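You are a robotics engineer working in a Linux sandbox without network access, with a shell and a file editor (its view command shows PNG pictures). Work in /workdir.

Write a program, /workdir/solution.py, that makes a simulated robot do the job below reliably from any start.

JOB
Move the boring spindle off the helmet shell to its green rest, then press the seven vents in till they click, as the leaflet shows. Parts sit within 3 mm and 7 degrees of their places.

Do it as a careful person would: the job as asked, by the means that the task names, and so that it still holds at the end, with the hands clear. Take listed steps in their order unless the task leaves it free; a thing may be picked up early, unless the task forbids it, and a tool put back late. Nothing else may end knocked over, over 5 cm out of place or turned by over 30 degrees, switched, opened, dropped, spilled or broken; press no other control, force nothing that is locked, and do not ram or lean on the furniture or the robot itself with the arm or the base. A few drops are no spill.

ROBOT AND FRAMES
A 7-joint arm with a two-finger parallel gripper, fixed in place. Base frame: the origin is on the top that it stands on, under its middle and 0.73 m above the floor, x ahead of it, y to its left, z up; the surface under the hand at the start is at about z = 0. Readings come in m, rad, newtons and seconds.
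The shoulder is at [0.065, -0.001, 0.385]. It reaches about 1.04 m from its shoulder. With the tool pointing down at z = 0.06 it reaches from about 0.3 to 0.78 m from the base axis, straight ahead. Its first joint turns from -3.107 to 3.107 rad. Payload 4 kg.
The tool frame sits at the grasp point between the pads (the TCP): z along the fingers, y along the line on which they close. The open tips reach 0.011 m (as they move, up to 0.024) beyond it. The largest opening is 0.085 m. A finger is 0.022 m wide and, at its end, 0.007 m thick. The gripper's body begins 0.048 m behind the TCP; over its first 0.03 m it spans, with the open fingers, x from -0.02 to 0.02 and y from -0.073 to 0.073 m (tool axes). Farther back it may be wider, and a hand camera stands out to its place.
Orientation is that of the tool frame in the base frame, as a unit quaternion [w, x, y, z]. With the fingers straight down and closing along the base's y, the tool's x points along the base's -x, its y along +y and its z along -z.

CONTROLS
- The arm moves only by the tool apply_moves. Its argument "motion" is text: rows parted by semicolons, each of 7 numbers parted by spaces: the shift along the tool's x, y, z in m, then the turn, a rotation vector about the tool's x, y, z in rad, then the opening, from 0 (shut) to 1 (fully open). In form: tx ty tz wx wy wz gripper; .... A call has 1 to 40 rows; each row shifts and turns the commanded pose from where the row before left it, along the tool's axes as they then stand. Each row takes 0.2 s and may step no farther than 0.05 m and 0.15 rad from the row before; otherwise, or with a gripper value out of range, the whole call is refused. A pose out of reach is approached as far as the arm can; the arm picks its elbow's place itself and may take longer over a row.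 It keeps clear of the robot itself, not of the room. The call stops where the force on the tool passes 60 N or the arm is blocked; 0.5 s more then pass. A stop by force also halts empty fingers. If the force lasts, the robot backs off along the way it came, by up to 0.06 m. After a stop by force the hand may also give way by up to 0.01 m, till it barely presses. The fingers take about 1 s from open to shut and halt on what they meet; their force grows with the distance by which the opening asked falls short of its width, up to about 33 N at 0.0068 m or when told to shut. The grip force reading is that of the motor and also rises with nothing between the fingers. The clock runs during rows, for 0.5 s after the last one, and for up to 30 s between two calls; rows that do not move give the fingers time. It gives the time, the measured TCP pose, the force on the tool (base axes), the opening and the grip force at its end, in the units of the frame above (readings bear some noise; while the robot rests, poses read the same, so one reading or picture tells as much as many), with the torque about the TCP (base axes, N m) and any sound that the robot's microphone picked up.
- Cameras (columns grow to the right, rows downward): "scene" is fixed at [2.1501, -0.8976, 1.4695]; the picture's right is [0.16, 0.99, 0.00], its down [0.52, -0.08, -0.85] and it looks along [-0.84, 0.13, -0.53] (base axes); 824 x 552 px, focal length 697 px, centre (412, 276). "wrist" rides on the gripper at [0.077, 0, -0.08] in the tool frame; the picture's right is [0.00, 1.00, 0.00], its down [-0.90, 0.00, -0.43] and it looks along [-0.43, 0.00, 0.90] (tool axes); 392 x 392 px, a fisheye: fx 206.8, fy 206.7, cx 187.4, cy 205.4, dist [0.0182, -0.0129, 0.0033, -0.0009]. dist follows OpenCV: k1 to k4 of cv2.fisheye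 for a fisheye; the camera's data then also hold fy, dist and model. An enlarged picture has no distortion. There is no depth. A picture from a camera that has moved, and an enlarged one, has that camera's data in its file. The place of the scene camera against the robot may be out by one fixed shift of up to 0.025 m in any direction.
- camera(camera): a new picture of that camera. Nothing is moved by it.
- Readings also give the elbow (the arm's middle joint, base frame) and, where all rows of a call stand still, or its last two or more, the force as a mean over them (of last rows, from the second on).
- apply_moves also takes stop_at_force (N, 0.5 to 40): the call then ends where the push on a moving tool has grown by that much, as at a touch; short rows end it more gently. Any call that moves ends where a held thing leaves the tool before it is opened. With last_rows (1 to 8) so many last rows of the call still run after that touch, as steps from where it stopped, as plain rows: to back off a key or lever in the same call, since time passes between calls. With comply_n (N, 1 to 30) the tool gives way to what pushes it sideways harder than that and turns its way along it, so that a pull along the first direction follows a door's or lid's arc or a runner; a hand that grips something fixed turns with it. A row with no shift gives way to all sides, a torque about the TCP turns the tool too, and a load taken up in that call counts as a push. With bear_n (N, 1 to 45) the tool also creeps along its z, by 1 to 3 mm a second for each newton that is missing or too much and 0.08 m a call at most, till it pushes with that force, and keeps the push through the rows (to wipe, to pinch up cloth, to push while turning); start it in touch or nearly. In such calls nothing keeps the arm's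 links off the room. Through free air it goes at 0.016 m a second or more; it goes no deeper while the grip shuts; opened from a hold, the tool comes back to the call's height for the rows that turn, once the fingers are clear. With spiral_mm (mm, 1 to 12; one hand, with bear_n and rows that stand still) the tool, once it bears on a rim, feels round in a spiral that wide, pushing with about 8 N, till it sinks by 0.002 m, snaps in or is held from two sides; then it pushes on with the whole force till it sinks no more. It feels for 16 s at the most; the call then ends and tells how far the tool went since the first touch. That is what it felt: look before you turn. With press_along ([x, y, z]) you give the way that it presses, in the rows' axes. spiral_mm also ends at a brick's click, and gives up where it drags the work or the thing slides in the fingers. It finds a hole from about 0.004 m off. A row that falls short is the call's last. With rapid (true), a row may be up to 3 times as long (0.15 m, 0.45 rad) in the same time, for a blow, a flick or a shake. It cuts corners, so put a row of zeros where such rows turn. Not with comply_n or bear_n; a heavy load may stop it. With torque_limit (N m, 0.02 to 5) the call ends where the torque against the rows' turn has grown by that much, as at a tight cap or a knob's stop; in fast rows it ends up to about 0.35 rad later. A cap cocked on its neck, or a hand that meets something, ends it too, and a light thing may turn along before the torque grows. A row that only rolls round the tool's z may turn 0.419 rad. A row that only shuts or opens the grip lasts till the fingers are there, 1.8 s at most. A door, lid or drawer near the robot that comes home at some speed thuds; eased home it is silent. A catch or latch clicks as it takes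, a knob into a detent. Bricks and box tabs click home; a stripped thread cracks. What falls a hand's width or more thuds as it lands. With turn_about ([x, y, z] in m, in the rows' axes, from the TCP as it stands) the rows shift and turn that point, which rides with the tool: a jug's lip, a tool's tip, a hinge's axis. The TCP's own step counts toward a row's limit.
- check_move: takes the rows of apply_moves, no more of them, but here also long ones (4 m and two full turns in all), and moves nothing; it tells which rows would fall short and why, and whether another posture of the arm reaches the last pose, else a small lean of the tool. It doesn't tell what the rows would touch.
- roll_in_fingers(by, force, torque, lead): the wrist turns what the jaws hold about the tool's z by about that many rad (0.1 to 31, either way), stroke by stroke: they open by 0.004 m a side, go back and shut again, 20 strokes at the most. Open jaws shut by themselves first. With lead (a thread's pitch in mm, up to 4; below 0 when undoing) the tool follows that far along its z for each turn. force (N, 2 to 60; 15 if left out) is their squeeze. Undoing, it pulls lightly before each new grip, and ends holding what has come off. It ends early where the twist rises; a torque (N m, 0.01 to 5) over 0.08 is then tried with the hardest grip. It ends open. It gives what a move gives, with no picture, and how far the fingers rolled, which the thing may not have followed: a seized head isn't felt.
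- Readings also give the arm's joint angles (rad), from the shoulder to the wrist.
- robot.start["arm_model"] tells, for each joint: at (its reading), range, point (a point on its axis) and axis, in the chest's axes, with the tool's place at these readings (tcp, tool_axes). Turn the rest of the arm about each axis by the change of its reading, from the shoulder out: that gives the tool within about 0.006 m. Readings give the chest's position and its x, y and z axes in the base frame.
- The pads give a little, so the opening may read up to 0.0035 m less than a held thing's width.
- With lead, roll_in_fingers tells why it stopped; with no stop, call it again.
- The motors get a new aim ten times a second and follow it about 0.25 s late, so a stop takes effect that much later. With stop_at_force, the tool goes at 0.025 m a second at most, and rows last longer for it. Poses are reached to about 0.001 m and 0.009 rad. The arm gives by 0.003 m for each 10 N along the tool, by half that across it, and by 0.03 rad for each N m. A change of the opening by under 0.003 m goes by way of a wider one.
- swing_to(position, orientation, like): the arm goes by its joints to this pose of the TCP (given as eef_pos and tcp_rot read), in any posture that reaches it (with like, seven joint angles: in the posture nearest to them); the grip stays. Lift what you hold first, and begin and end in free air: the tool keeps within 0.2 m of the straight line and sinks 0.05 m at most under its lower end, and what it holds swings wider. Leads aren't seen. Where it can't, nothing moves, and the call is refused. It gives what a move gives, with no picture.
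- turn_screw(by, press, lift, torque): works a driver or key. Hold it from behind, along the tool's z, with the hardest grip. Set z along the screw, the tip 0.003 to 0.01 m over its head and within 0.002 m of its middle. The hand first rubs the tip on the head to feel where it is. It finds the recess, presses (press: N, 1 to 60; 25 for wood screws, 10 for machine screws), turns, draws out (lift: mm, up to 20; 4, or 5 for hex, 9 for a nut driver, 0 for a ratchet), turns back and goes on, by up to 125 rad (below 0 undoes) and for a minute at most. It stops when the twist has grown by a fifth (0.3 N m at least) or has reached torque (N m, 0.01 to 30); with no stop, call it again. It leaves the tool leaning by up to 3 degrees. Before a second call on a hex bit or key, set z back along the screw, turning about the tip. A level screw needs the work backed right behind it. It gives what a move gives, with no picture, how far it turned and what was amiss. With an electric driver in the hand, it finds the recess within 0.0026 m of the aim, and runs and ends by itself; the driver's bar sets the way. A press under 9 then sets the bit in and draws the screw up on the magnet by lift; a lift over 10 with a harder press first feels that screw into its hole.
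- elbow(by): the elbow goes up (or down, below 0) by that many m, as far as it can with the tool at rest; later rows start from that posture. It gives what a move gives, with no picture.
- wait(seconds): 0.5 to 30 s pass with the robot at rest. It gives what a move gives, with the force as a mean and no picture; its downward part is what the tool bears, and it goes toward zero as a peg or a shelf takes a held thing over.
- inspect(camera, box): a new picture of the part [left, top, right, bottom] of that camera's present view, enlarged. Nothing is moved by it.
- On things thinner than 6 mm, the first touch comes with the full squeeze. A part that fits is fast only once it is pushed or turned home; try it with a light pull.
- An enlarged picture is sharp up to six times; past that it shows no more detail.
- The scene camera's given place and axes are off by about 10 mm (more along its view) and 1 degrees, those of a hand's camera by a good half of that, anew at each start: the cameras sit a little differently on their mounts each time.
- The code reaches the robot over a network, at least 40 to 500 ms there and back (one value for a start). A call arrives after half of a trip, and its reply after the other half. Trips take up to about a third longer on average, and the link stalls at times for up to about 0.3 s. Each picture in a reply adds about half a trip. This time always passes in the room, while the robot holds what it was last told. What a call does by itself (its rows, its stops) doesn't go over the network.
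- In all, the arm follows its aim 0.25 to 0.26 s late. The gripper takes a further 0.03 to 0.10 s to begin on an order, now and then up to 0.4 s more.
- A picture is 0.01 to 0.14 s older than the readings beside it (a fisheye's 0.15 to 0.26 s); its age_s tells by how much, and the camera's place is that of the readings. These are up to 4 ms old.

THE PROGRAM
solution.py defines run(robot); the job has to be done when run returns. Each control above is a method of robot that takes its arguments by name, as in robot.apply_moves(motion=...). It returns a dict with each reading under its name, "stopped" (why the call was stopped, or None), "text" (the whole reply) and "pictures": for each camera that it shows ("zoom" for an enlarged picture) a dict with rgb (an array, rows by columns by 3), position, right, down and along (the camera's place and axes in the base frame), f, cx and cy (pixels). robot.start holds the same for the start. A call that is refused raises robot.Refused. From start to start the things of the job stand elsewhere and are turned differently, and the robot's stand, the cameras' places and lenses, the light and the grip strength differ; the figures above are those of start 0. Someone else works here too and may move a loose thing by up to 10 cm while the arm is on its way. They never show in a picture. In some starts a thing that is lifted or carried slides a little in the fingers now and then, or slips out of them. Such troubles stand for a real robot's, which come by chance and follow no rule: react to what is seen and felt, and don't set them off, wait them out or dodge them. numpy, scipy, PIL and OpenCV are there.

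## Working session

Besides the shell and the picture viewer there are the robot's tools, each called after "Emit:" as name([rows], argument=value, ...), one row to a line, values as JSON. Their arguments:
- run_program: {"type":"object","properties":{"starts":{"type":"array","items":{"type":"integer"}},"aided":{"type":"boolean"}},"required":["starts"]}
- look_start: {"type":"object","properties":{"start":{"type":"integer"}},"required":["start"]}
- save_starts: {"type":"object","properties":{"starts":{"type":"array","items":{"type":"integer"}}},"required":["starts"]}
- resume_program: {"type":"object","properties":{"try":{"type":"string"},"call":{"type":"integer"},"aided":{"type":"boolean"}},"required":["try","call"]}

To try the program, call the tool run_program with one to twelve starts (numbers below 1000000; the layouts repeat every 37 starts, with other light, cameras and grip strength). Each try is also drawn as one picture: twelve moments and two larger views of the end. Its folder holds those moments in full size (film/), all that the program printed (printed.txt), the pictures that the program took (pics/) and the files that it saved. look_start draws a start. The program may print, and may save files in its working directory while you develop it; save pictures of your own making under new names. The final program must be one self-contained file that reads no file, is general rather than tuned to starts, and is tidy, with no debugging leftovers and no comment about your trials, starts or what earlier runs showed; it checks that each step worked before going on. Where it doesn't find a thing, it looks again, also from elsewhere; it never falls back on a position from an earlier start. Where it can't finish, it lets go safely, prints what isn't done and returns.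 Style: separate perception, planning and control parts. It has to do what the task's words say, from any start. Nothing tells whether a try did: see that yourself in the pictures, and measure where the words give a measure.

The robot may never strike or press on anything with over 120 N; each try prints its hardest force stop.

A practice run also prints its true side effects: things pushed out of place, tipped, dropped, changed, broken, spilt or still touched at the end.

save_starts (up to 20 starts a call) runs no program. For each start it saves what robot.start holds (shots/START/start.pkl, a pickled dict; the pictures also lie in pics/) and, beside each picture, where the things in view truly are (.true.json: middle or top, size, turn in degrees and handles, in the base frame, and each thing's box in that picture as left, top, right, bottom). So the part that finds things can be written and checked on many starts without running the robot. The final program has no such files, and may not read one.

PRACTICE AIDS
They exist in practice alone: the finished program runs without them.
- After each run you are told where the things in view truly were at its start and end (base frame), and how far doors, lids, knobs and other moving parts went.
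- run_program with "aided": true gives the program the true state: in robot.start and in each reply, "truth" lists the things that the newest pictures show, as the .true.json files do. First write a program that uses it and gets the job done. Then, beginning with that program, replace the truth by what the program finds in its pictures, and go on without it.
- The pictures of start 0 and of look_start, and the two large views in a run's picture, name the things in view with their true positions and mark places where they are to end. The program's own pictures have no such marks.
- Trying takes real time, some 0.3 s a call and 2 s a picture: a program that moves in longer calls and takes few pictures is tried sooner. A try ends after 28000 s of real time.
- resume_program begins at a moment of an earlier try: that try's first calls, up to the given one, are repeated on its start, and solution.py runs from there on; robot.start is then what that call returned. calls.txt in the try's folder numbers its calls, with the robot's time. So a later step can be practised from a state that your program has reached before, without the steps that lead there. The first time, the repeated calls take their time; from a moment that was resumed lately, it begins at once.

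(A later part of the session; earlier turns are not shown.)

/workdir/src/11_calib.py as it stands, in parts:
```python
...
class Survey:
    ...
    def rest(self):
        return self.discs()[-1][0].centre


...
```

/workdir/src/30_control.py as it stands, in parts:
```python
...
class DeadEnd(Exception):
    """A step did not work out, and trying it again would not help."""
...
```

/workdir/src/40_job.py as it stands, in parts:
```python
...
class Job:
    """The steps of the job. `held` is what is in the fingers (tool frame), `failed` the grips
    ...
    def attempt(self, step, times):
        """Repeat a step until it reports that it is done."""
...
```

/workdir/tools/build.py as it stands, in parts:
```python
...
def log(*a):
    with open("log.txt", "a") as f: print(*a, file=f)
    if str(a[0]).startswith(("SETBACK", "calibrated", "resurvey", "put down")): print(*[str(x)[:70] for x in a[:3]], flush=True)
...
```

```bash
cd /workdir && cat tools/load.py; cat src/13_spindle.py; cat src/30_control.py
```

```text
import sys,pickle,time,json,glob,os
for _f in sorted(glob.glob('/workdir/src/*.py')): exec(compile(open(_f).read(),_f,'exec'))
np.set_printoptions(precision=4,suppress=True,linewidth=170)
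from PIL import Image
def ld(f):
    d=json.load(open(f+'.json')); d={k:np.array(v) if isinstance(v,list) else v for k,v in d.items()}; d['rgb']=np.array(Image.open(f+'.png').convert('RGB')); return d
def truth(s):
    t=json.load(open(f'/workdir/shots/{s%37}/pics/000_scene.true.json'))['things']; t2=json.load(open(f'/workdir/shots/{s%37}/pics/000_wrist.true.json'))['things']
    sp=[x for x in t+t2 if 'spindle' in x['name']][0]
    vs=[]
    for x in t+t2:
        if x['name'].endswith(' vent') and not any(x['centre']==y['centre'] for y in vs): vs.append(x)
    return level_frame(sp['centre'][0],sp['centre'][1],np.radians(sp['yaw'])),vs
def yaw_of(f): return np.degrees(np.arctan2(f.R[1,0],f.R[0,0]))
def log(*a): pass
def true_error(*a): return ''
def spindle_rings():
    """Points on the spindle's rings in its own frame, ring by ring: their outward directions,
    and the normals of the faces under and over them."""
    corner = np.linspace(0, np.pi / 2, 7)
    turns = np.concatenate([k * np.pi / 2 + np.r_[corner, [np.pi / 2] * 7] for k in range(4)])
    out = np.c_[np.cos(turns), np.sin(turns), 0 * turns]
    quarter = np.c_[np.r_[[1] * 7, np.linspace(1, -1, 9)[1:-1]], np.ones(14), np.zeros(14)]
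    core = np.concatenate([quarter @ turn(UP * k * np.pi / 2).T for k in range(4)])
    half, radius, height = SPINDLE_PROFILE.T[..., None, None]
    points = core * (half - radius) + out * radius + UP * height
    line = np.r_[[(0, -SPINDLE_BIT)], SPINDLE_PROFILE[:, ::2], [(0, SPINDLE_TOP)]]
    widening, rise = unit(np.diff(line, axis=0)).T[..., None, None]
    faces = out * rise - UP * widening
    return points, np.broadcast_to(out, points.shape), faces[:-1], faces[1:]


RING_POINTS, RING_OUT, RING_UNDER, RING_OVER = spindle_rings()
RING_LENGTHS = norm(np.roll(RING_POINTS, 1, 1) - np.roll(RING_POINTS, -1, 1)) / 2


def spindle_distance(local):
    """About how far points in the spindle's own frame are from it."""
    half, radius = (np.interp(local[..., 2], SPINDLE_PROFILE[:, 2], column)
                    for column in SPINDLE_PROFILE.T[:2])
    aside = norm(np.maximum(np.abs(local[..., :2]) - (half - radius)[..., None], 0)) - radius
    return np.maximum(aside, np.maximum(local[..., 2] - SPINDLE_TOP, -SPINDLE_BIT - local[..., 2]))


@dataclass(eq=False)
class Spindle(Frame):
    """The spindle's frame: the foot of its flange, with z towards the cap."""
    score: float = 0.0

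    @property
    def centre(self):
        return self.out(SPINDLE_BALANCE * UP)

    @property
    def cap(self):
        return self.out(CAP_MIDDLE * UP)

    def moved(self, change):
        R = turn(change[3:]) @ self.R
        return replace(self, p=self.centre + change[:3] - SPINDLE_BALANCE * R[:, 2], R=R)

    def edges(self, eye):
        """Points, tangents and weights of the edges that are seen from the eye."""
        eye = self.local(eye)
        sight = unit(eye - RING_POINTS)
        under, over = dot(sight, RING_UNDER) > 0.03, dot(sight, RING_OVER) > 0.03
        clearness = np.where(under & over, 0.15, 1.0)
        clearness[[-4, -3]] = 1
        seen = under | over
        points, tangents = [RING_POINTS[seen]], [np.cross(UP, RING_OUT[seen])]
        weights = [(clearness * RING_LENGTHS)[seen]]
        for low, high in zip(RING_POINTS, RING_POINTS[1:]):
            length = high[0, 2] - low[0, 2]
            if length > 0.003:
                bearings = np.cross(unit((low - eye) * [1, 1, 0]), unit(eye * [1, 1, 0]))[:, 2]
                count = int(length / 0.003)
                for k in (bearings.argmin(), bearings.argmax()):
                    points.append(np.linspace(low[k], high[k], count + 2)[1:-1])
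                    tangents.append(np.tile(UP, (count, 1)))
                    weights.append(np.full(count, 0.003))
        points, tangents, weights = map(np.concatenate, (points, tangents, weights))
        lengths = np.geomspace(0.001, 0.15, 24)[:, None]
        rays = points[:, None] + unit(eye - points)[:, None] * lengths
        seen = spindle_distance(rays).min(1) > -0.0003
        return self.out(points[seen]), tangents[seen] @ self.R.T, weights[seen]


def find_cap(picture, near, jig):
    """The likeliest place on the table, rather near the given one, of the orange cap; or None."""
    found = [(misfit + 2 * norm(place - near), place)
             for place, misfit in sightings(picture, "orange", 0.041, 0.02, 0.33)
             if misfit < 0.4 and np.all(np.abs(jig.local(place)[:2]) < (0.6, 0.4))
             and angle(place - picture.camera.p, picture.camera.R[:, 2]) < 0.8]
    return min(found, key=lambda pair: pair[0])[1] if found else None


COMPASS = spokes(UP, 16)[:, :2]
SPINDLE_TURNS = np.concatenate([axes_along(axis) @ turn_about(UP, circle(6) / 4)
                                for axis in directions(12)])


class CapView:
    """A picture of the spindle near a point: its edges, and the outline of its orange cap."""

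    def __init__(self, picture, point):
        self.patch = picture.patch(point, 0.0005, 0.17)
        self.edges = EdgeMap(self.patch, 1.0, 0.8)
        numbers, widths, middles = blobs(self.patch, "orange")
        self.shows_cap = len(widths) > 0 and widths.max() > 20
        if self.shows_cap:
            k = np.argmax(widths - 0.2 * norm(middles - self.patch.middle))
            self.extents = (np.argwhere(numbers == k)[:, ::-1] @ COMPASS.T).max(0) + 0.5
            self.ray = self.patch.rays(middles[k])

    def misses(self, cap, R):
        """By how many pixels a cap at that place, turned so, would reach past the one seen,
        towards each point of the compass."""
        points = RING_POINTS[-3:].reshape(-1, 3) - CAP_MIDDLE * UP
        sight = np.einsum("...i,...ij->...j", self.patch.camera.p - cap, R)[..., None, :] - points
        facing = [dot(sight, faces[-3:].reshape(-1, 3)) > 0 for faces in (RING_UNDER, RING_OVER)]
        points = cap[..., None, :] + np.any(facing, 0)[..., None] * points @ np.swapaxes(R, -1, -2)
        return (self.patch.project(points) @ COMPASS.T).max(-2) - self.extents

    def misfit(self, cap, R):
        return np.minimum(np.abs(self.misses(cap, R)), 20).mean(-1) / 25 if self.shows_cap else 0.0


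def settle_spindle(views, rivals, doubt=lambda spindle: 0):
    """The one of the rivals that fits the views best after settling, less the doubt about it."""
    def merit(spindle):
        misfit = np.mean([view.misfit(spindle.cap, spindle.R) for view in views])
        return spindle.score - misfit - doubt(spindle)

    return max((settle([view.edges for view in views], rival, [12, 9, 6, 4, 3, 2, 2],
                       np.diag([0.001] * 3 + [0.02] * 3)) for rival in rivals), key=merit)


def meeting_point(eyes, rays):
    """The point nearest to all the rays."""
    flatten = np.eye(3) - rays[:, :, None] * rays[:, None]
    return np.linalg.lstsq(flatten.sum(0), np.einsum("nij,nj->i", flatten, eyes), rcond=None)[0]


def fit_spindle(views):
    """The spindle in any posture, from two or more views of its cap. The cap's outlines give
    the candidates, and the edges of the whole choose among them."""
    def misses(cap, R):
        return np.stack([view.misses(cap, R) for view in views], -2)

    def under(cap, R):
        return Spindle(cap - CAP_MIDDLE * R[:, 2], R)

    cap = meeting_point(np.array([view.patch.camera.p for view in views]),
                        np.array([view.ray for view in views]))
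    unshifted = misses(cap, SPINDLE_TURNS) @ (np.eye(16) - COMPASS @ COMPASS.T / 8)
    rivals = []
    for R in SPINDLE_TURNS[np.argsort(np.abs(unshifted).sum((1, 2)))[:60]]:
        if len(rivals) < 6 and all(angle(R[:, 2], other.R[:, 2]) > 0.4 for other in rivals):
            x = least_squares(lambda x: misses(cap + x[:3], turn(x[3:]) @ R).ravel(), np.zeros(6),
                              loss="soft_l1", x_scale=[0.001] * 3 + [0.05] * 3, max_nfev=20).x
            rivals.append(under(cap + x[:3], turn(x[3:]) @ R))
    best = settle_spindle(views, rivals)
    swung = turn(0.2 * spokes(best.R[:, 2], 6)) @ best.R
    return settle_spindle(views, [best] + [under(best.cap, R) for R in swung])


def spindle_in_hand(picture, tool, held):
    """How the spindle sits in the fingers (tool frame), having slid or swung from `held`.
    A swing needs good evidence, as the cap alone fits well to a spindle that is seen end-on."""
    def doubt(spindle):
        axis = spindle.R[:, 2]
        return 0.5 * angle(axis, expected.R[:, 2]) + abs(axis @ tool.R[:, 1])

    expected = held.out_of(tool)
    view = CapView(picture, expected.out(0.11 * UP))
    near = settle_spindle([view], [expected])
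    if near.score > SURE and norm(near.p - expected.p) < 0.004:
        return near.within(tool)
    swings = steps(-0.8, 0.8, 0.08)
    swing, x, z = grid(swings, steps(-0.03, 0.03, 0.003), steps(-0.009, 0.036, 0.003)).T
    swung = turn_about(EY, swing)
    places, turns = tool.out(swung @ held.p + np.c_[x, 0 * x, z]), tool.R @ swung @ held.R
    coarse = EdgeMap(view.patch, 1.5, 4.0)
    points, _, _, doubled, weights = coarse.outline(expected)
    pixels = view.patch.project(places[:, None] + expected.local(points) @ np.swapaxes(turns, 1, 2))
    merit = sum(sample(coarse.direction[..., k], pixels) * doubled[:, k] for k in (0, 1)) @ weights
    merit -= 0.3 * view.misfit(places + CAP_MIDDLE * turns[..., 2], turns)
    best = [max(same, key=merit.__getitem__) for same in np.split(np.arange(len(x)), len(swings))]
    best.sort(key=lambda k: (abs(swing[k]) > 0.2, -merit[k]))
    rivals = [near] + [Spindle(places[k], turns[k]) for k in best[:8]]
    return settle_spindle([view], rivals, doubt).within(tool)


# ======================================================================================
# Control
# ======================================================================================


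class Setback(Exception):
    """A step did not work out; it may be tried again."""


class DeadEnd(Exception):
    """A step did not work out, and trying it again would not help."""


class Arm:
    """Moves, grips and takes pictures, and keeps track of the commanded pose (`aim`)."""

    def __init__(self, robot):
        self.robot, self.reply = robot, robot.start
        self.lens = robot.start["pictures"]["wrist"]
        self.aim, self.opening = self.tool, FULL_OPENING
        self.mount, self.still, self.heard = np.zeros(6), True, ""

    @property
    def tool(self):
        turned = Rotation.from_quat(np.roll(self.reply["tcp_rot"], -1))
        return Frame(np.array(self.reply["eef_pos"], float), turned.as_matrix())

    @property
    def posture(self):
        return posture_at(self.tool, np.array(self.reply["joint angles"], float))

    @property
    def width(self):
        return self.reply["gripper_width"]

    @property
    def holding(self):
        return self.opening == 0 and self.width > 0.009

    @property
    def clicked(self):
        return "snap" in self.heard or "click" in self.heard

    def _note(self, reply, goal):
        """Take in a move's reply; whether the move got to its goal."""
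        self.reply, self.still = reply, False
        self.heard += reply["text"].partition("heard:")[2].partition("\n")[0]
        force = np.linalg.norm(reply["contact_force"])
        near = norm(self.tool.p - goal.p) <= 0.004 + 0.0007 * force
        square = np.trace(goal.R.T @ self.tool.R) >= 1 + 2 * np.cos(0.05 + 0.002 * force)
        self.aim = goal if near and square and not reply["stopped"] else self.tool
        log(f"   move {goal.p} miss {(self.tool.p - goal.p) * 1000} F {reply['contact_force']} w {self.width} q {reply['joint angles']} t {reply['time_s']}", (reply["stopped"] or "")[:60], *[h.split("\n")[0] for h in reply["text"].split("heard:")[1:]])  #dbg
        return self.aim is goal

    def _rows(self, start, goal, step):
        shift, twist = goal.p - start.p, Rotation.from_matrix(start.R.T @ goal.R).as_rotvec()
        count = int(np.clip(np.ceil(max(norm(shift) / step, norm(twist) / 0.1)), 1, 40))
        return ";".join(" ".join(f"{value:.6f}" for value in (
            *(shift / count @ start.R @ turn(twist * k / count)), *(twist / count),
            self.opening / FULL_OPENING)) for k in range(count))

    def line(self, goal, step=0.025, **options):
        """Move straight to the goal, `step` m to a row; whether it got there."""
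        return self.path([(goal, step)], **options)

    def path(self, legs, **options):
        """Move along straight legs, each a goal and its m to a row; whether it got to the end."""
        poses = [self.aim] + [goal for goal, _ in legs]
        rows = ";".join(self._rows(start, *leg) for start, leg in zip(poses, legs))
        return self._note(self.robot.apply_moves(motion=rows, **options), poses[-1])

    def can_reach(self, goal):
        reply = self.robot.check_move(motion=self._rows(self.aim, goal, 0.025))
        return not reply.get("would fall short")

    def swing(self, start, goal):
        """Move by the joints from one posture to another; whether it got there. A swing that
        bulges or is refused is made in halves, and a short refused one as a straight line."""
        way = tool_at(np.linspace(start, goal, 9))
        end, middle = tool_at(goal), (start + goal) / 2
        bulge = norm(np.cross(way.p - way.p[0], unit(end.p - way.p[0]))).max()

        def astray():
            return np.abs(self.reply["joint angles"] - goal).max()

        if bulge < 0.12 and way.p[:, 2].min() > way.p[[0, -1], 2].min() - 0.025:
            try:
                reply = self.robot.swing_to(
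                    position=end.p.tolist(), like=goal.tolist(),
                    orientation=np.roll(Rotation.from_matrix(end.R).as_quat(), 1).tolist())
                log("   like", goal, "off", np.abs(np.array(reply["joint angles"]) - goal).max())  #dbg
                return self._note(reply, end) and astray() < 0.5
            except self.robot.Refused:
                log("   refused", goal, __import__("sys").exc_info()[1])  #dbg
                if np.abs(goal - start).max() < 0.3:
                    return (self.can_reach(end) and self.line(end, stop_at_force=10)
                            and astray() < 0.2)
        return self.swing(start, middle) and self.swing(middle, goal)

    def grip(self, opening):
        if opening != self.opening:
            self.opening, aim = opening, self.aim
            self.line(aim)
            self.aim = self.aim if self.reply["stopped"] else aim

    def feel_in(self, direction, force):
        """Feel round for the hole that a held thing has just missed, and push it in."""
        rows = ";".join([self._rows(self.aim, self.aim, 1)] * 5)
        reply = self.robot.apply_moves(motion=rows, bear_n=force, spiral_mm=4,
                                       press_along=(direction @ self.aim.R).tolist())
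        log("   spiral:", reply["text"].partition("first touch")[2][:30])  #dbg
        self._note(reply, self.aim)
        self.aim = self.tool

    def pause(self, seconds):
        self.reply, self.still = self.robot.wait(seconds=seconds), True

    def look(self):
        if not self.still:
            self.pause(0.5)
        return Picture(self.robot.camera(camera="wrist")["pictures"]["wrist"], self.mount)

    def overview(self):
        return Picture(self.robot.camera(camera="scene")["pictures"]["scene"])

    def lens_now(self):
        """The wide picture's geometry at the present pose."""
        axes = self.tool.R @ CAMERA.R
        return Picture(dict(self.lens, position=self.tool.out(CAMERA.p), right=axes[:, 0],
                            down=axes[:, 1], along=axes[:, 2]), self.mount)

    def zoom(self, point, half):
        """An enlarged picture that reaches `half` m to each side of the point."""
        if not self.still:
            self.pause(0.5)
        lens = self.lens_now()
        size = np.array(lens.rgb.shape[1::-1])
        half = np.clip(half / lens.pixel_size(point), 30, 130)
        middle = np.clip(lens.project(point), half, size - half)
        box = np.r_[middle - half, middle + half].astype(int).tolist()
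        return Picture(self.robot.inspect(camera="wrist", box=box)["pictures"]["zoom"], self.mount)
```

```bash
cd /workdir && cat src/10_cam.py src/11_calib.py; cat runs/036_start109/pics/052_zoom.json
```

```text
# ======================================================================================
# Perception
# ======================================================================================


class Picture:
    """An image with its camera. `mount` is the camera's error: a shift and a turn."""

    def __init__(self, data, mount=np.zeros(6)):
        self.data = data
        self.rgb = np.asarray(data["rgb"], np.float32)
        axes = Rotation.from_matrix(np.c_[data["right"], data["down"], data["along"]])
        self.given = Frame(np.array(data["position"], float), axes.as_matrix())
        self.camera = Frame(self.given.out(mount[:3]), self.given.R @ turn(mount[3:]))
        self.focal = np.array([data["f"], data.get("fy", data["f"])])
        self.middle = np.array([data["cx"], data["cy"]]) - 0.5
        self.fisheye = data.get("model") == "fisheye"

    def _stretch(self, theta):
        return np.polyval(np.r_[self.data["dist"][::-1], 1], theta ** 2)

    def project(self, points):
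        v = self.camera.local(points)
        if not self.fisheye:
            return v[..., :2] / np.maximum(v[..., 2:], 1e-6) * self.focal + self.middle
        theta = np.arctan2(norm(v[..., :2]), v[..., 2])
        radius = theta * self._stretch(theta)
        return unit(v[..., :2]) * radius[..., None] * self.focal + self.middle

    def rays(self, pixels):
        xy = (np.asarray(pixels, float) - self.middle) / self.focal
        if not self.fisheye:
            return unit(np.concatenate([xy, np.ones_like(xy[..., :1])], -1)) @ self.camera.R.T
        theta = norm(xy)
        for _ in range(6):
            theta = norm(xy) / self._stretch(theta)
        theta = theta[..., None]
        return np.concatenate([unit(xy) * np.sin(theta), np.cos(theta)], -1) @ self.camera.R.T

    def on_plane(self, pixels, height):
        rays = self.rays(pixels)
        return self.camera.p + rays * (height - self.camera.p[2]) / rays[..., 2:]

    def pixel_size(self, points):
        return norm(points - self.camera.p) / self.focal[0]

    def shows(self, points, radius):
        """Whether things of that radius at the points lie wholly within the picture."""
        pixels, border = self.project(points), (radius / self.pixel_size(points))[..., None]
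        size = np.array(self.rgb.shape[1::-1])
        return np.all((pixels > border) & (pixels < size - border), -1)

    def colours(self, points):
        """The colours seen at an (n, m, 3) array of points."""
        pixels = self.project(points).astype(np.float32)
        return cv2.remap(self.rgb, pixels, None, cv2.INTER_LINEAR, borderMode=cv2.BORDER_REPLICATE)

    def balanced(self, rgb):
        """Colours without the cast that the picture's grey things have."""
        samples = self.rgb[::6, ::6].reshape(-1, 3)
        top = samples.max(1)
        grey = (top > 40) & (top < 250) & (samples.min(1) > 0.68 * top)
        greys = np.r_[samples[grey], [(1, 1, 1)]]
        cast = np.median(greys / greys.max(1, keepdims=True), 0)
        return np.minimum(rgb / cast, 255).astype(np.float32)

    def plane(self, centre, a, b, offsets):
        """The picture as painted on the plane through the centre; a runs along its rows."""
        return self.colours(centre + offsets[None, :, None] * a + offsets[:, None, None] * b)

    def patch(self, point, step, half):
        """A pinhole picture aimed at the point, with `step` m to a pixel there."""
        along = unit(point - self.camera.p)
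        right = unit(np.cross(self.camera.R[:, 1], along))
        down = np.cross(along, right)
        fine = max(1, round(step / self.pixel_size(point)))
        size = 2 * int(half / step)
        offsets = (np.arange(size * fine) + 0.5 - size * fine / 2) * step / fine
        rgb = cv2.resize(self.plane(point, right, down, offsets), (size, size),
                         interpolation=cv2.INTER_AREA)
        return Picture(dict(rgb=rgb, position=self.camera.p, right=right, down=down, along=along,
                            f=norm(point - self.camera.p) / step, cx=size / 2, cy=size / 2))


def sample(image, pixels):
    return map_coordinates(image, [pixels[..., 1], pixels[..., 0]], order=1, mode="nearest")


HUES = {"red": (-16, 12), "orange": (10, 40), "yellow": (36, 72),
        "green": (110, 170), "blue": (185, 250)}


def has_colour(rgb, name):
    """Which of the balanced colours are of that name. Glare pales them and turns orange yellow."""
    hue, saturation, value = np.moveaxis(cv2.cvtColor(rgb / 255, cv2.COLOR_RGB2HSV), -1, 0)
    glare = value > 0.97
    coloured = saturation > np.where(glare, 0.12, 0.25)
    if name == "white":
        return ~coloured & (value > 0.15)
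    low, high = HUES[name]
    if name == "orange":
        high = np.where(glare & (saturation < 0.36), 63, high)
    return coloured & (value > 0.12) & ((hue - low) % 360 < high - low)


def blobs(picture, colour):
    """The patches of a colour: a picture of their numbers, their widths and their middles."""
    mask = binary_fill_holes(has_colour(picture.balanced(picture.rgb), colour)).astype(np.uint8)
    mask = cv2.morphologyEx(mask, cv2.MORPH_OPEN, np.ones((3, 3), np.uint8))
    _, numbers, stats, middles = cv2.connectedComponentsWithStats(mask)
    return numbers - 1, np.sqrt(stats[1:, cv2.CC_STAT_AREA]), middles[1:]


def sightings(picture, colour, width, low, high):
    """Where there may be a thing of that colour and width, between two heights: (place, misfit)."""
    found = []
    for pixels, middle in zip(*blobs(picture, colour)[1:]):
        ray = picture.rays(middle)
        height = picture.camera.p[2] + ray[2] * picture.focal[0] * width / pixels
        place = picture.on_plane(middle, np.clip(height, low, high))
        misfit = abs(np.log(pixels * picture.pixel_size(place) / width))
        if ray[2] < -0.1 and misfit < 0.6:
            found.append((place, misfit))
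    return found


def find_jig(picture):
    """The jig's frame, roughly, from the spindle's orange cap and the green rest; or None."""
    cap_height, rest_height = COLLARS[0].centre[2] + CAP_MIDDLE, REST_TOP[2] - REST_DEPTH / 3
    best, least = None, np.inf
    for cap, cap_misfit in sightings(picture, "orange", SPINDLE_WIDTH, cap_height, cap_height):
        for rest, rest_misfit in sightings(picture, "green", 0.04, rest_height, rest_height):
            span = (rest - cap)[:2]
            stretch = abs(norm(span) - norm(REST_TOP[:2]))
            misfit = cap_misfit + rest_misfit + stretch / 0.03
            if stretch < 0.035 and misfit < least:
                yaw = np.arctan2(span[1], span[0]) - np.arctan2(REST_TOP[1], REST_TOP[0])
                best, least = level_frame(cap[0], cap[1], yaw), misfit
    return best


# The round marks that the camera is calibrated on, in groups that are fixed to each other:
# (marks, their radius, how far the group may stand from its drawn place).
MARKS = [([collar], COLLAR_RADIUS, 0.0007) for collar in COLLARS[1:]]
MARKS += [([Part(hole, UP) for hole in holes], RACK_HOLE_RADIUS, 0.002) for holes in RACKS]
MARKS += [([Part(REST_TOP, UP, "green")], REST_RADIUS, 0.002)]


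@dataclass
class Survey:
    """What is known of the fixed things: the jig's frame, the camera's mounting error, and how
    far each group of marks stands from its drawn place."""
    jig: Frame
    mount: np.ndarray
    offsets: np.ndarray

    def numbers(self):
        yaw = np.arctan2(self.jig.R[1, 0], self.jig.R[0, 0])
        return np.r_[self.jig.p[:2], yaw, self.mount, self.offsets.ravel()]

    @staticmethod
    def from_numbers(x):
        return Survey(level_frame(*x[:3]), x[3:9], x[9:].reshape(-1, 2))

    def discs(self):
        """The marks in the base frame, with their radii."""
        return [(mark.shifted(offset @ across(mark.axis)).out_of(self.jig), radius)
                for (marks, radius, _), offset in zip(MARKS, self.offsets) for mark in marks]

    def collars(self):
        return [COLLARS[0].out_of(self.jig)] + [disc for disc, _ in self.discs()[:len(COLLARS) - 1]]

    def seat(self, number):
        """Where the vent of that number is to sit."""
        collar = self.collars()[number]
        return collar.shifted(collar.axis * HEAD_HALF)

    def rest(self):
        return self.discs()[-1][0].centre


def sight_disc(picture, disc, radius, reach):
    """The pixel of the middle of a dark or green disc that is within `reach` of its place."""
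    step, band = 0.0004, np.clip(reach / 5, 0.001, 0.003)
    a, b = across(disc.axis)
    n, m = int(reach / step), int((radius + 2 * band) / step)
    rgb = np.log(picture.plane(disc.centre, a, b, np.arange(-n - m, n + m + 1) * step) + 20)
    shade = rgb[..., 0] - rgb[..., 1] if disc.colour == "green" else rgb.mean(-1)
    offsets = np.arange(-m, m + 1) * step
    beyond = (np.hypot(*np.meshgrid(offsets, offsets)) - radius) / band
    kernel = beyond * np.exp(-beyond ** 2)
    kernel /= np.where(kernel > 0, kernel[kernel > 0].sum(), -kernel[kernel < 0].sum())
    contrast = cv2.matchTemplate(shade, kernel.astype(np.float32), cv2.TM_CCORR)
    _, top, _, (u, v) = cv2.minMaxLoc(contrast)
    if top < 0.12 or not (0 < u < 2 * n and 0 < v < 2 * n):
        return None
    du, dv = ((high - low) / (2 * (2 * top - low - high) + 1e-9) for low, high in
              (contrast[v, [u - 1, u + 1]], contrast[[v - 1, v + 1], u]))
    return picture.project(disc.centre + step * ((u - n + du) * a + (v - n + dv) * b))


def adjust(survey, views, reach, tolerance, before, spread):
    """Sight the discs in the views (picture data, which discs are unhidden in it) and fit the
    survey to them, within about `spread` of the one before. Returns it and the misses."""
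    seen = []
    for data, unhidden in views:
        picture = Picture(data, survey.mount)
        for index, (disc, radius) in enumerate(survey.discs()):
            facing = angle(disc.axis, picture.camera.p - disc.centre) < 0.85
            if unhidden[index] and facing and picture.shows(disc.centre, radius + 0.004):
                pixel = sight_disc(picture, disc, radius, reach)
                if pixel is not None:
                    seen.append((index, picture.given.p, picture.given.R,
                                 picture.rays(pixel) @ picture.camera.R))
    if len(seen) < 2:
        return survey, np.full(1, np.inf)
    index, eyes, axes, rays = (np.array(column) for column in zip(*seen))

    def misses(x):
        guess = Survey.from_numbers(x)
        points = np.array([disc.centre for disc, _ in guess.discs()])[index]
        ahead = np.einsum("ni,nij->nj", points - eyes, axes) - guess.mount[:3]
        return np.cross(ahead @ turn(guess.mount[3:]), rays)

    def strain(x):
        return np.r_[np.arctan(misses(x).ravel() / tolerance),
                     0.3 * wrap(x - before.numbers()) / spread]

    fit = least_squares(strain, survey.numbers(), x_scale=0.01)
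    return Survey.from_numbers(fit.x), norm(misses(fit.x))


# How far a survey's numbers may be out: at first, and when only the jig may have been nudged.
UNKNOWN = np.r_[[1] * 3, [0.008] * 3, [0.015] * 3, np.repeat([play for _, _, play in MARKS], 2)]
NUDGED = np.r_[0.02, 0.02, 0.03, UNKNOWN[3:] / 300]
# The collars stand proud, which biases the fitted mount; this offsets that near the hand.
CLOSE_UP = np.array([0, -0.0012, 0, -0.003, 0, 0])


def calibrate(before, views, spread):
    survey = before
    for reach, tolerance in ((0.024, 0.004), (0.010, 0.0015), (0.004, 0.0005), (0.003, 0.0004)):
        survey, misses = adjust(survey, views, reach, tolerance, before, spread)
    return survey, misses


{"position": [0.6286, -0.1446, 0.3908], "right": [-0.6814, 0.7302, -0.0507], "down": [0.6717, 0.6512, 0.3533], "along": [0.291, 0.2067, -0.9341], "f": 326.0, "cx": 190.8, "cy": 150.5, "age_s": 0.235}
```

```bash
cd /workdir && cat > exp/seat_probe.py <<'EOF'

def do(self):
    self.attempt(self.locate_jig, 2)
    self.attempt(self.calibrate_camera, 3)
    log("REST", self.survey.rest())
    self.attempt(self.park_spindle, 2)
    raise DeadEnd("probe over")
Job.do = do
Job.withdraw = lambda self: None
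EOF
python tools/build.py exp/seat_probe.py
```

```text
2383 lines
```

Emit:
run_program(starts=[109], aided=true)

```text
start 109: the program ran to its end; ended at 91 s after 45 calls; force stops 0; side effects: none; picture: runs/037_start109/film.png
truly, at the start (base frame, m): boring spindle middle [0.488, -0.026, 0.242], turned -45.0 degrees; red vent middle [0.293, 0.166, 0.021], turned 169.0 degrees; blue vent middle [0.683, -0.303, 0.021], turned -131.0 degrees; yellow vent middle [0.402, 0.161, 0.021], turned 83.0 degrees; yellow vent middle [0.468, -0.269, 0.011], turned -155.0 degrees; blue vent middle [0.205, 0.092, 0.021], turned 153.0 degrees; red vent middle [0.647, -0.347, 0.021], turned 137.0 degrees; white vent middle [0.253, 0.106, 0.022], turned -133.0 degrees
truly, at the end (base frame, m): boring spindle middle [0.684, -0.1, 0.206], turned -46.0 degrees; red vent middle [0.293, 0.166, 0.021], turned 169.0 degrees; blue vent middle [0.683, -0.303, 0.021], turned -131.0 degrees; yellow vent middle [0.402, 0.161, 0.021], turned 83.0 degrees; yellow vent middle [0.468, -0.269, 0.011], turned -155.0 degrees; blue vent middle [0.205, 0.092, 0.021], turned 153.0 degrees; red vent middle [0.647, -0.347, 0.021], turned 137.0 degrees; white vent middle [0.253, 0.106, 0.022], turned -132.0 degrees; helmet shell jig middle [0.513, -0.049, 0.095], turned -45.0 degrees; shell vent kit board middle [0.497, -0.04, 0.011], turned -45.0 degrees
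calibrated [ 0.4882 -0.0253  0.    ] -44.95124163280298
Stopped, as probe over. Not done: spindle to its rest, white vent, yellow vent, yellow vent, blue vent, blue vent, red vent, red vent.
```

```bash
cd /workdir && cut -c1-330 runs/037_start109/log.txt | grep -v "^   like"; diff <(cut -d' ' -f4 runs/037_start109/calls.txt) <(cut -d' ' -f4 runs/036_start109/calls.txt | head -50); paste runs/037_start109/calls.txt <(head -50 runs/036_start109/calls.txt) | tail -25
```

```text
  route 1 None
   move [ 0.4345 -0.0859  0.48  ] miss [-0.198   0.1547  0.1   ] F [-0.2, -0.2, -1.1] w 0.085 q [-0.202, 0.168, 0.033, 1.435, -0.005, 1.541, 0.23] t 7.3 
  route 1 None
   move [ 0.5154 -0.1836  0.4   ] miss [-0.0376 -0.7404 -0.5   ] F [-0.6, 0.2, -0.5] w 0.085 q [-0.389, 0.449, -0.002, 1.299, -0.002, 1.396, -0.007] t 11.3 
  route 1 None
   move [ 0.4091 -0.2139  0.4   ] miss [-0.4689  0.2269  0.    ] F [0.1, -0.3, -1.0] w 0.085 q [-0.562, 0.255, -0.012, 1.581, 0.003, 1.307, 2.122] t 21.7 
  route 1 None
   move [0.4275 0.0747 0.4   ] miss [0.2117 0.6416 0.4   ] F [0.0, 0.2, -0.4] w 0.085 q [-0.19, 0.208, -0.478, 1.67, 0.101, 1.285, 2.838] t 27.2 
  route 1 None
   move [0.6058 0.0692 0.4   ] miss [-0.5411 -0.0269 -0.1   ] F [-0.2, -0.5, 0.2] w 0.085 q [0.14, 0.593, 0.031, 1.052, -0.017, 1.492, -1.679] t 44.3 
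calibrated [ 0.4882 -0.0253  0.    ] -44.95124163280298 [-0.0006  0.0052 -0.0163  0.006  -0.0024  0.002 ] [-0.0001 -0.0001 -0.0001 -0.0002 -0.0002 -0.0001  0.0001 -0.      0.     -0.0001 -0.0001 -0.0001 -0.0002  0.0001 -0.0003  0.0001 -0.0001 -0.0003] 36 0.00014363594933881983 1.0
collars [-54.82   -31.5197 166.6427 -52.5831  29.7395 166.9162  -0.714  -49.1997 166.8322  -0.3145  51.8195 166.5875  48.5056 -28.3639 167.0286  53.8429  30.2673 167.2447] truth [([0.488, -0.026, 0.242], -45.0, 0)]
REST [ 0.6844 -0.1008  0.146 ]
  route 1 None
   move [ 0.4882 -0.0253  0.363 ] miss [-0.3855  0.1738  0.5   ] F [-0.2, -0.6, -0.3] w 0.085 q [-0.031, 0.321, 0.042, 1.609, -0.014, 1.208, -2.276] t 54.5 
pick spindle 0.21756537621209895 [0.    0.    0.112] [ 0.  0. -1.] 0.085
confirm spindle 0.6413082395596948 [ 0.0024  0.0013 -0.0051] 1.5040234103582866
   move [ 0.4882 -0.0253  0.293 ] miss [1.8145 1.1738 0.8   ] F [-0.7, -0.2, 0.2] w 0.085 q [-0.023, 0.401, 0.051, 1.735, -0.023, 1.005, -2.278] t 60.8 
   move [ 0.4882 -0.0253  0.293 ] miss [1.7145 1.1738 0.8   ] F [-0.1, 0.6, -0.4] w 0.044 q [-0.023, 0.401, 0.051, 1.735, -0.023, 1.005, -2.278] t 63.1 
   move [ 0.4882 -0.0253  0.331 ] miss [ 0.5145 -0.8262  0.4   ] F [0.5, -0.1, -5.5] w 0.044 q [-0.021, 0.354, 0.058, 1.672, -0.023, 1.115, -2.274] t 65.6 
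spindle in hand 0.59 [  3.3828  -1.7384 113.9351] [-1.1984  0.6358] centre [ 0.4879 -0.0283  0.2781] 1.4468331831828047 [([0.487, -0.028, 0.279], -45.0, 0)] [0.01, -0.01, -0.01]
  route 1 [[0.0, -0.0, 0.31], [0.19, 0.09, 0.28]]
   move [ 0.6848 -0.0997  0.306 ] miss [ 0.0158 -0.6738 -0.7932] F [-0.4, 0.1, -5.9] w 0.044 q [-0.161, 0.86, 0.035, 0.85, -0.051, 1.424, -2.182] t 73.9 
spindle in hand 0.75 [  2.9085  -0.519  113.8619] [-0.8655  0.148 ] centre [ 0.6841 -0.1007  0.2526] 0.5365209785985383 [([0.684, -0.101, 0.254], -46.0, 2)] [0.03, 0.01, 0.02]
   move [ 0.6851 -0.0998  0.2859] miss [-1.0973 -0.4251  0.3062] F [0.4, -0.1, -5.5] w 0.044 q [-0.164, 0.867, 0.007, 0.899, -0.021, 1.367, -2.197] t 77.9 
spindle in hand 0.73 [  2.9463  -0.1456 113.9977] [-0.9183  0.1576] centre [ 0.6833 -0.1009  0.2334] 0.033589538257845906 [([0.683, -0.101, 0.235], -46.0, 1)] [0.01, -0.01, 0.01]
   move [ 0.6851 -0.0998  0.2479] miss [-0.2973 -0.1251 10.2062] F [0.8, -0.4, -4.2] w 0.044 q [-0.161, 0.887, 0.014, 0.951, -0.024, 1.295, -2.196] t 83.7 stopped in row 13: the force on the tool changed by as much 
spindle in hand 0.7 [  3.2304   0.2583 113.8823] [-0.9377 -0.2237] centre [ 0.6838 -0.1008  0.2053] 0.17323256050424468 [([0.683, -0.101, 0.206], -46.0, 1)] [-0.16, 0.0, -0.02]
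   move [ 0.6848 -0.0999  0.2581] miss [-0.4  1.2  0.5] F [0.3, -0.9, 0.8] w 0.0628 q [-0.159, 0.885, 0.014, 0.953, -0.024, 1.293, -2.197] t 87.2 
   move [ 0.684  -0.1007  0.3281] miss [0.151  0.3568 0.5081] F [-0.3, -0.2, 0.4] w 0.0628 q [-0.157, 0.848, 0.028, 0.799, -0.033, 1.484, -2.194] t 89.3 
confirm spindle 0.8225678182401804 [ 0.0011  0.0012 -0.0018] 0.22056673888390427
31a32,34
> apply_moves
> wait
> inspect
42a46,47
> wait
> inspect
26 56.6 s inspect	26 61.0 s inspect
27 60.8 s apply_moves	27 65.1 s apply_moves
28 63.1 s apply_moves	28 67.5 s apply_moves
29 65.6 s apply_moves	29 70.1 s apply_moves
30 67.0 s wait	30 71.5 s wait
31 67.3 s inspect	31 71.9 s inspect
32 73.9 s swing_to	32 77.2 s apply_moves
33 74.3 s check_move	33 78.5 s wait
34 75.6 s wait	34 78.9 s inspect
35 75.9 s inspect	35 86.9 s swing_to
36 77.9 s apply_moves	36 87.3 s check_move
37 79.3 s wait	37 88.6 s wait
38 79.7 s inspect	38 89.0 s inspect
39 83.7 s apply_moves	39 91.1 s apply_moves
40 85.0 s wait	40 92.5 s wait
41 85.4 s inspect	41 92.8 s inspect
42 87.2 s apply_moves	42 96.2 s apply_moves
43 89.3 s apply_moves	43 97.5 s wait
44 90.6 s wait	44 97.9 s inspect
45 91.0 s inspect	45 100.6 s apply_moves
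	46 102.0 s wait
	47 102.4 s inspect
	48 104.3 s apply_moves
	49 105.7 s wait
	50 106.0 s inspect
```

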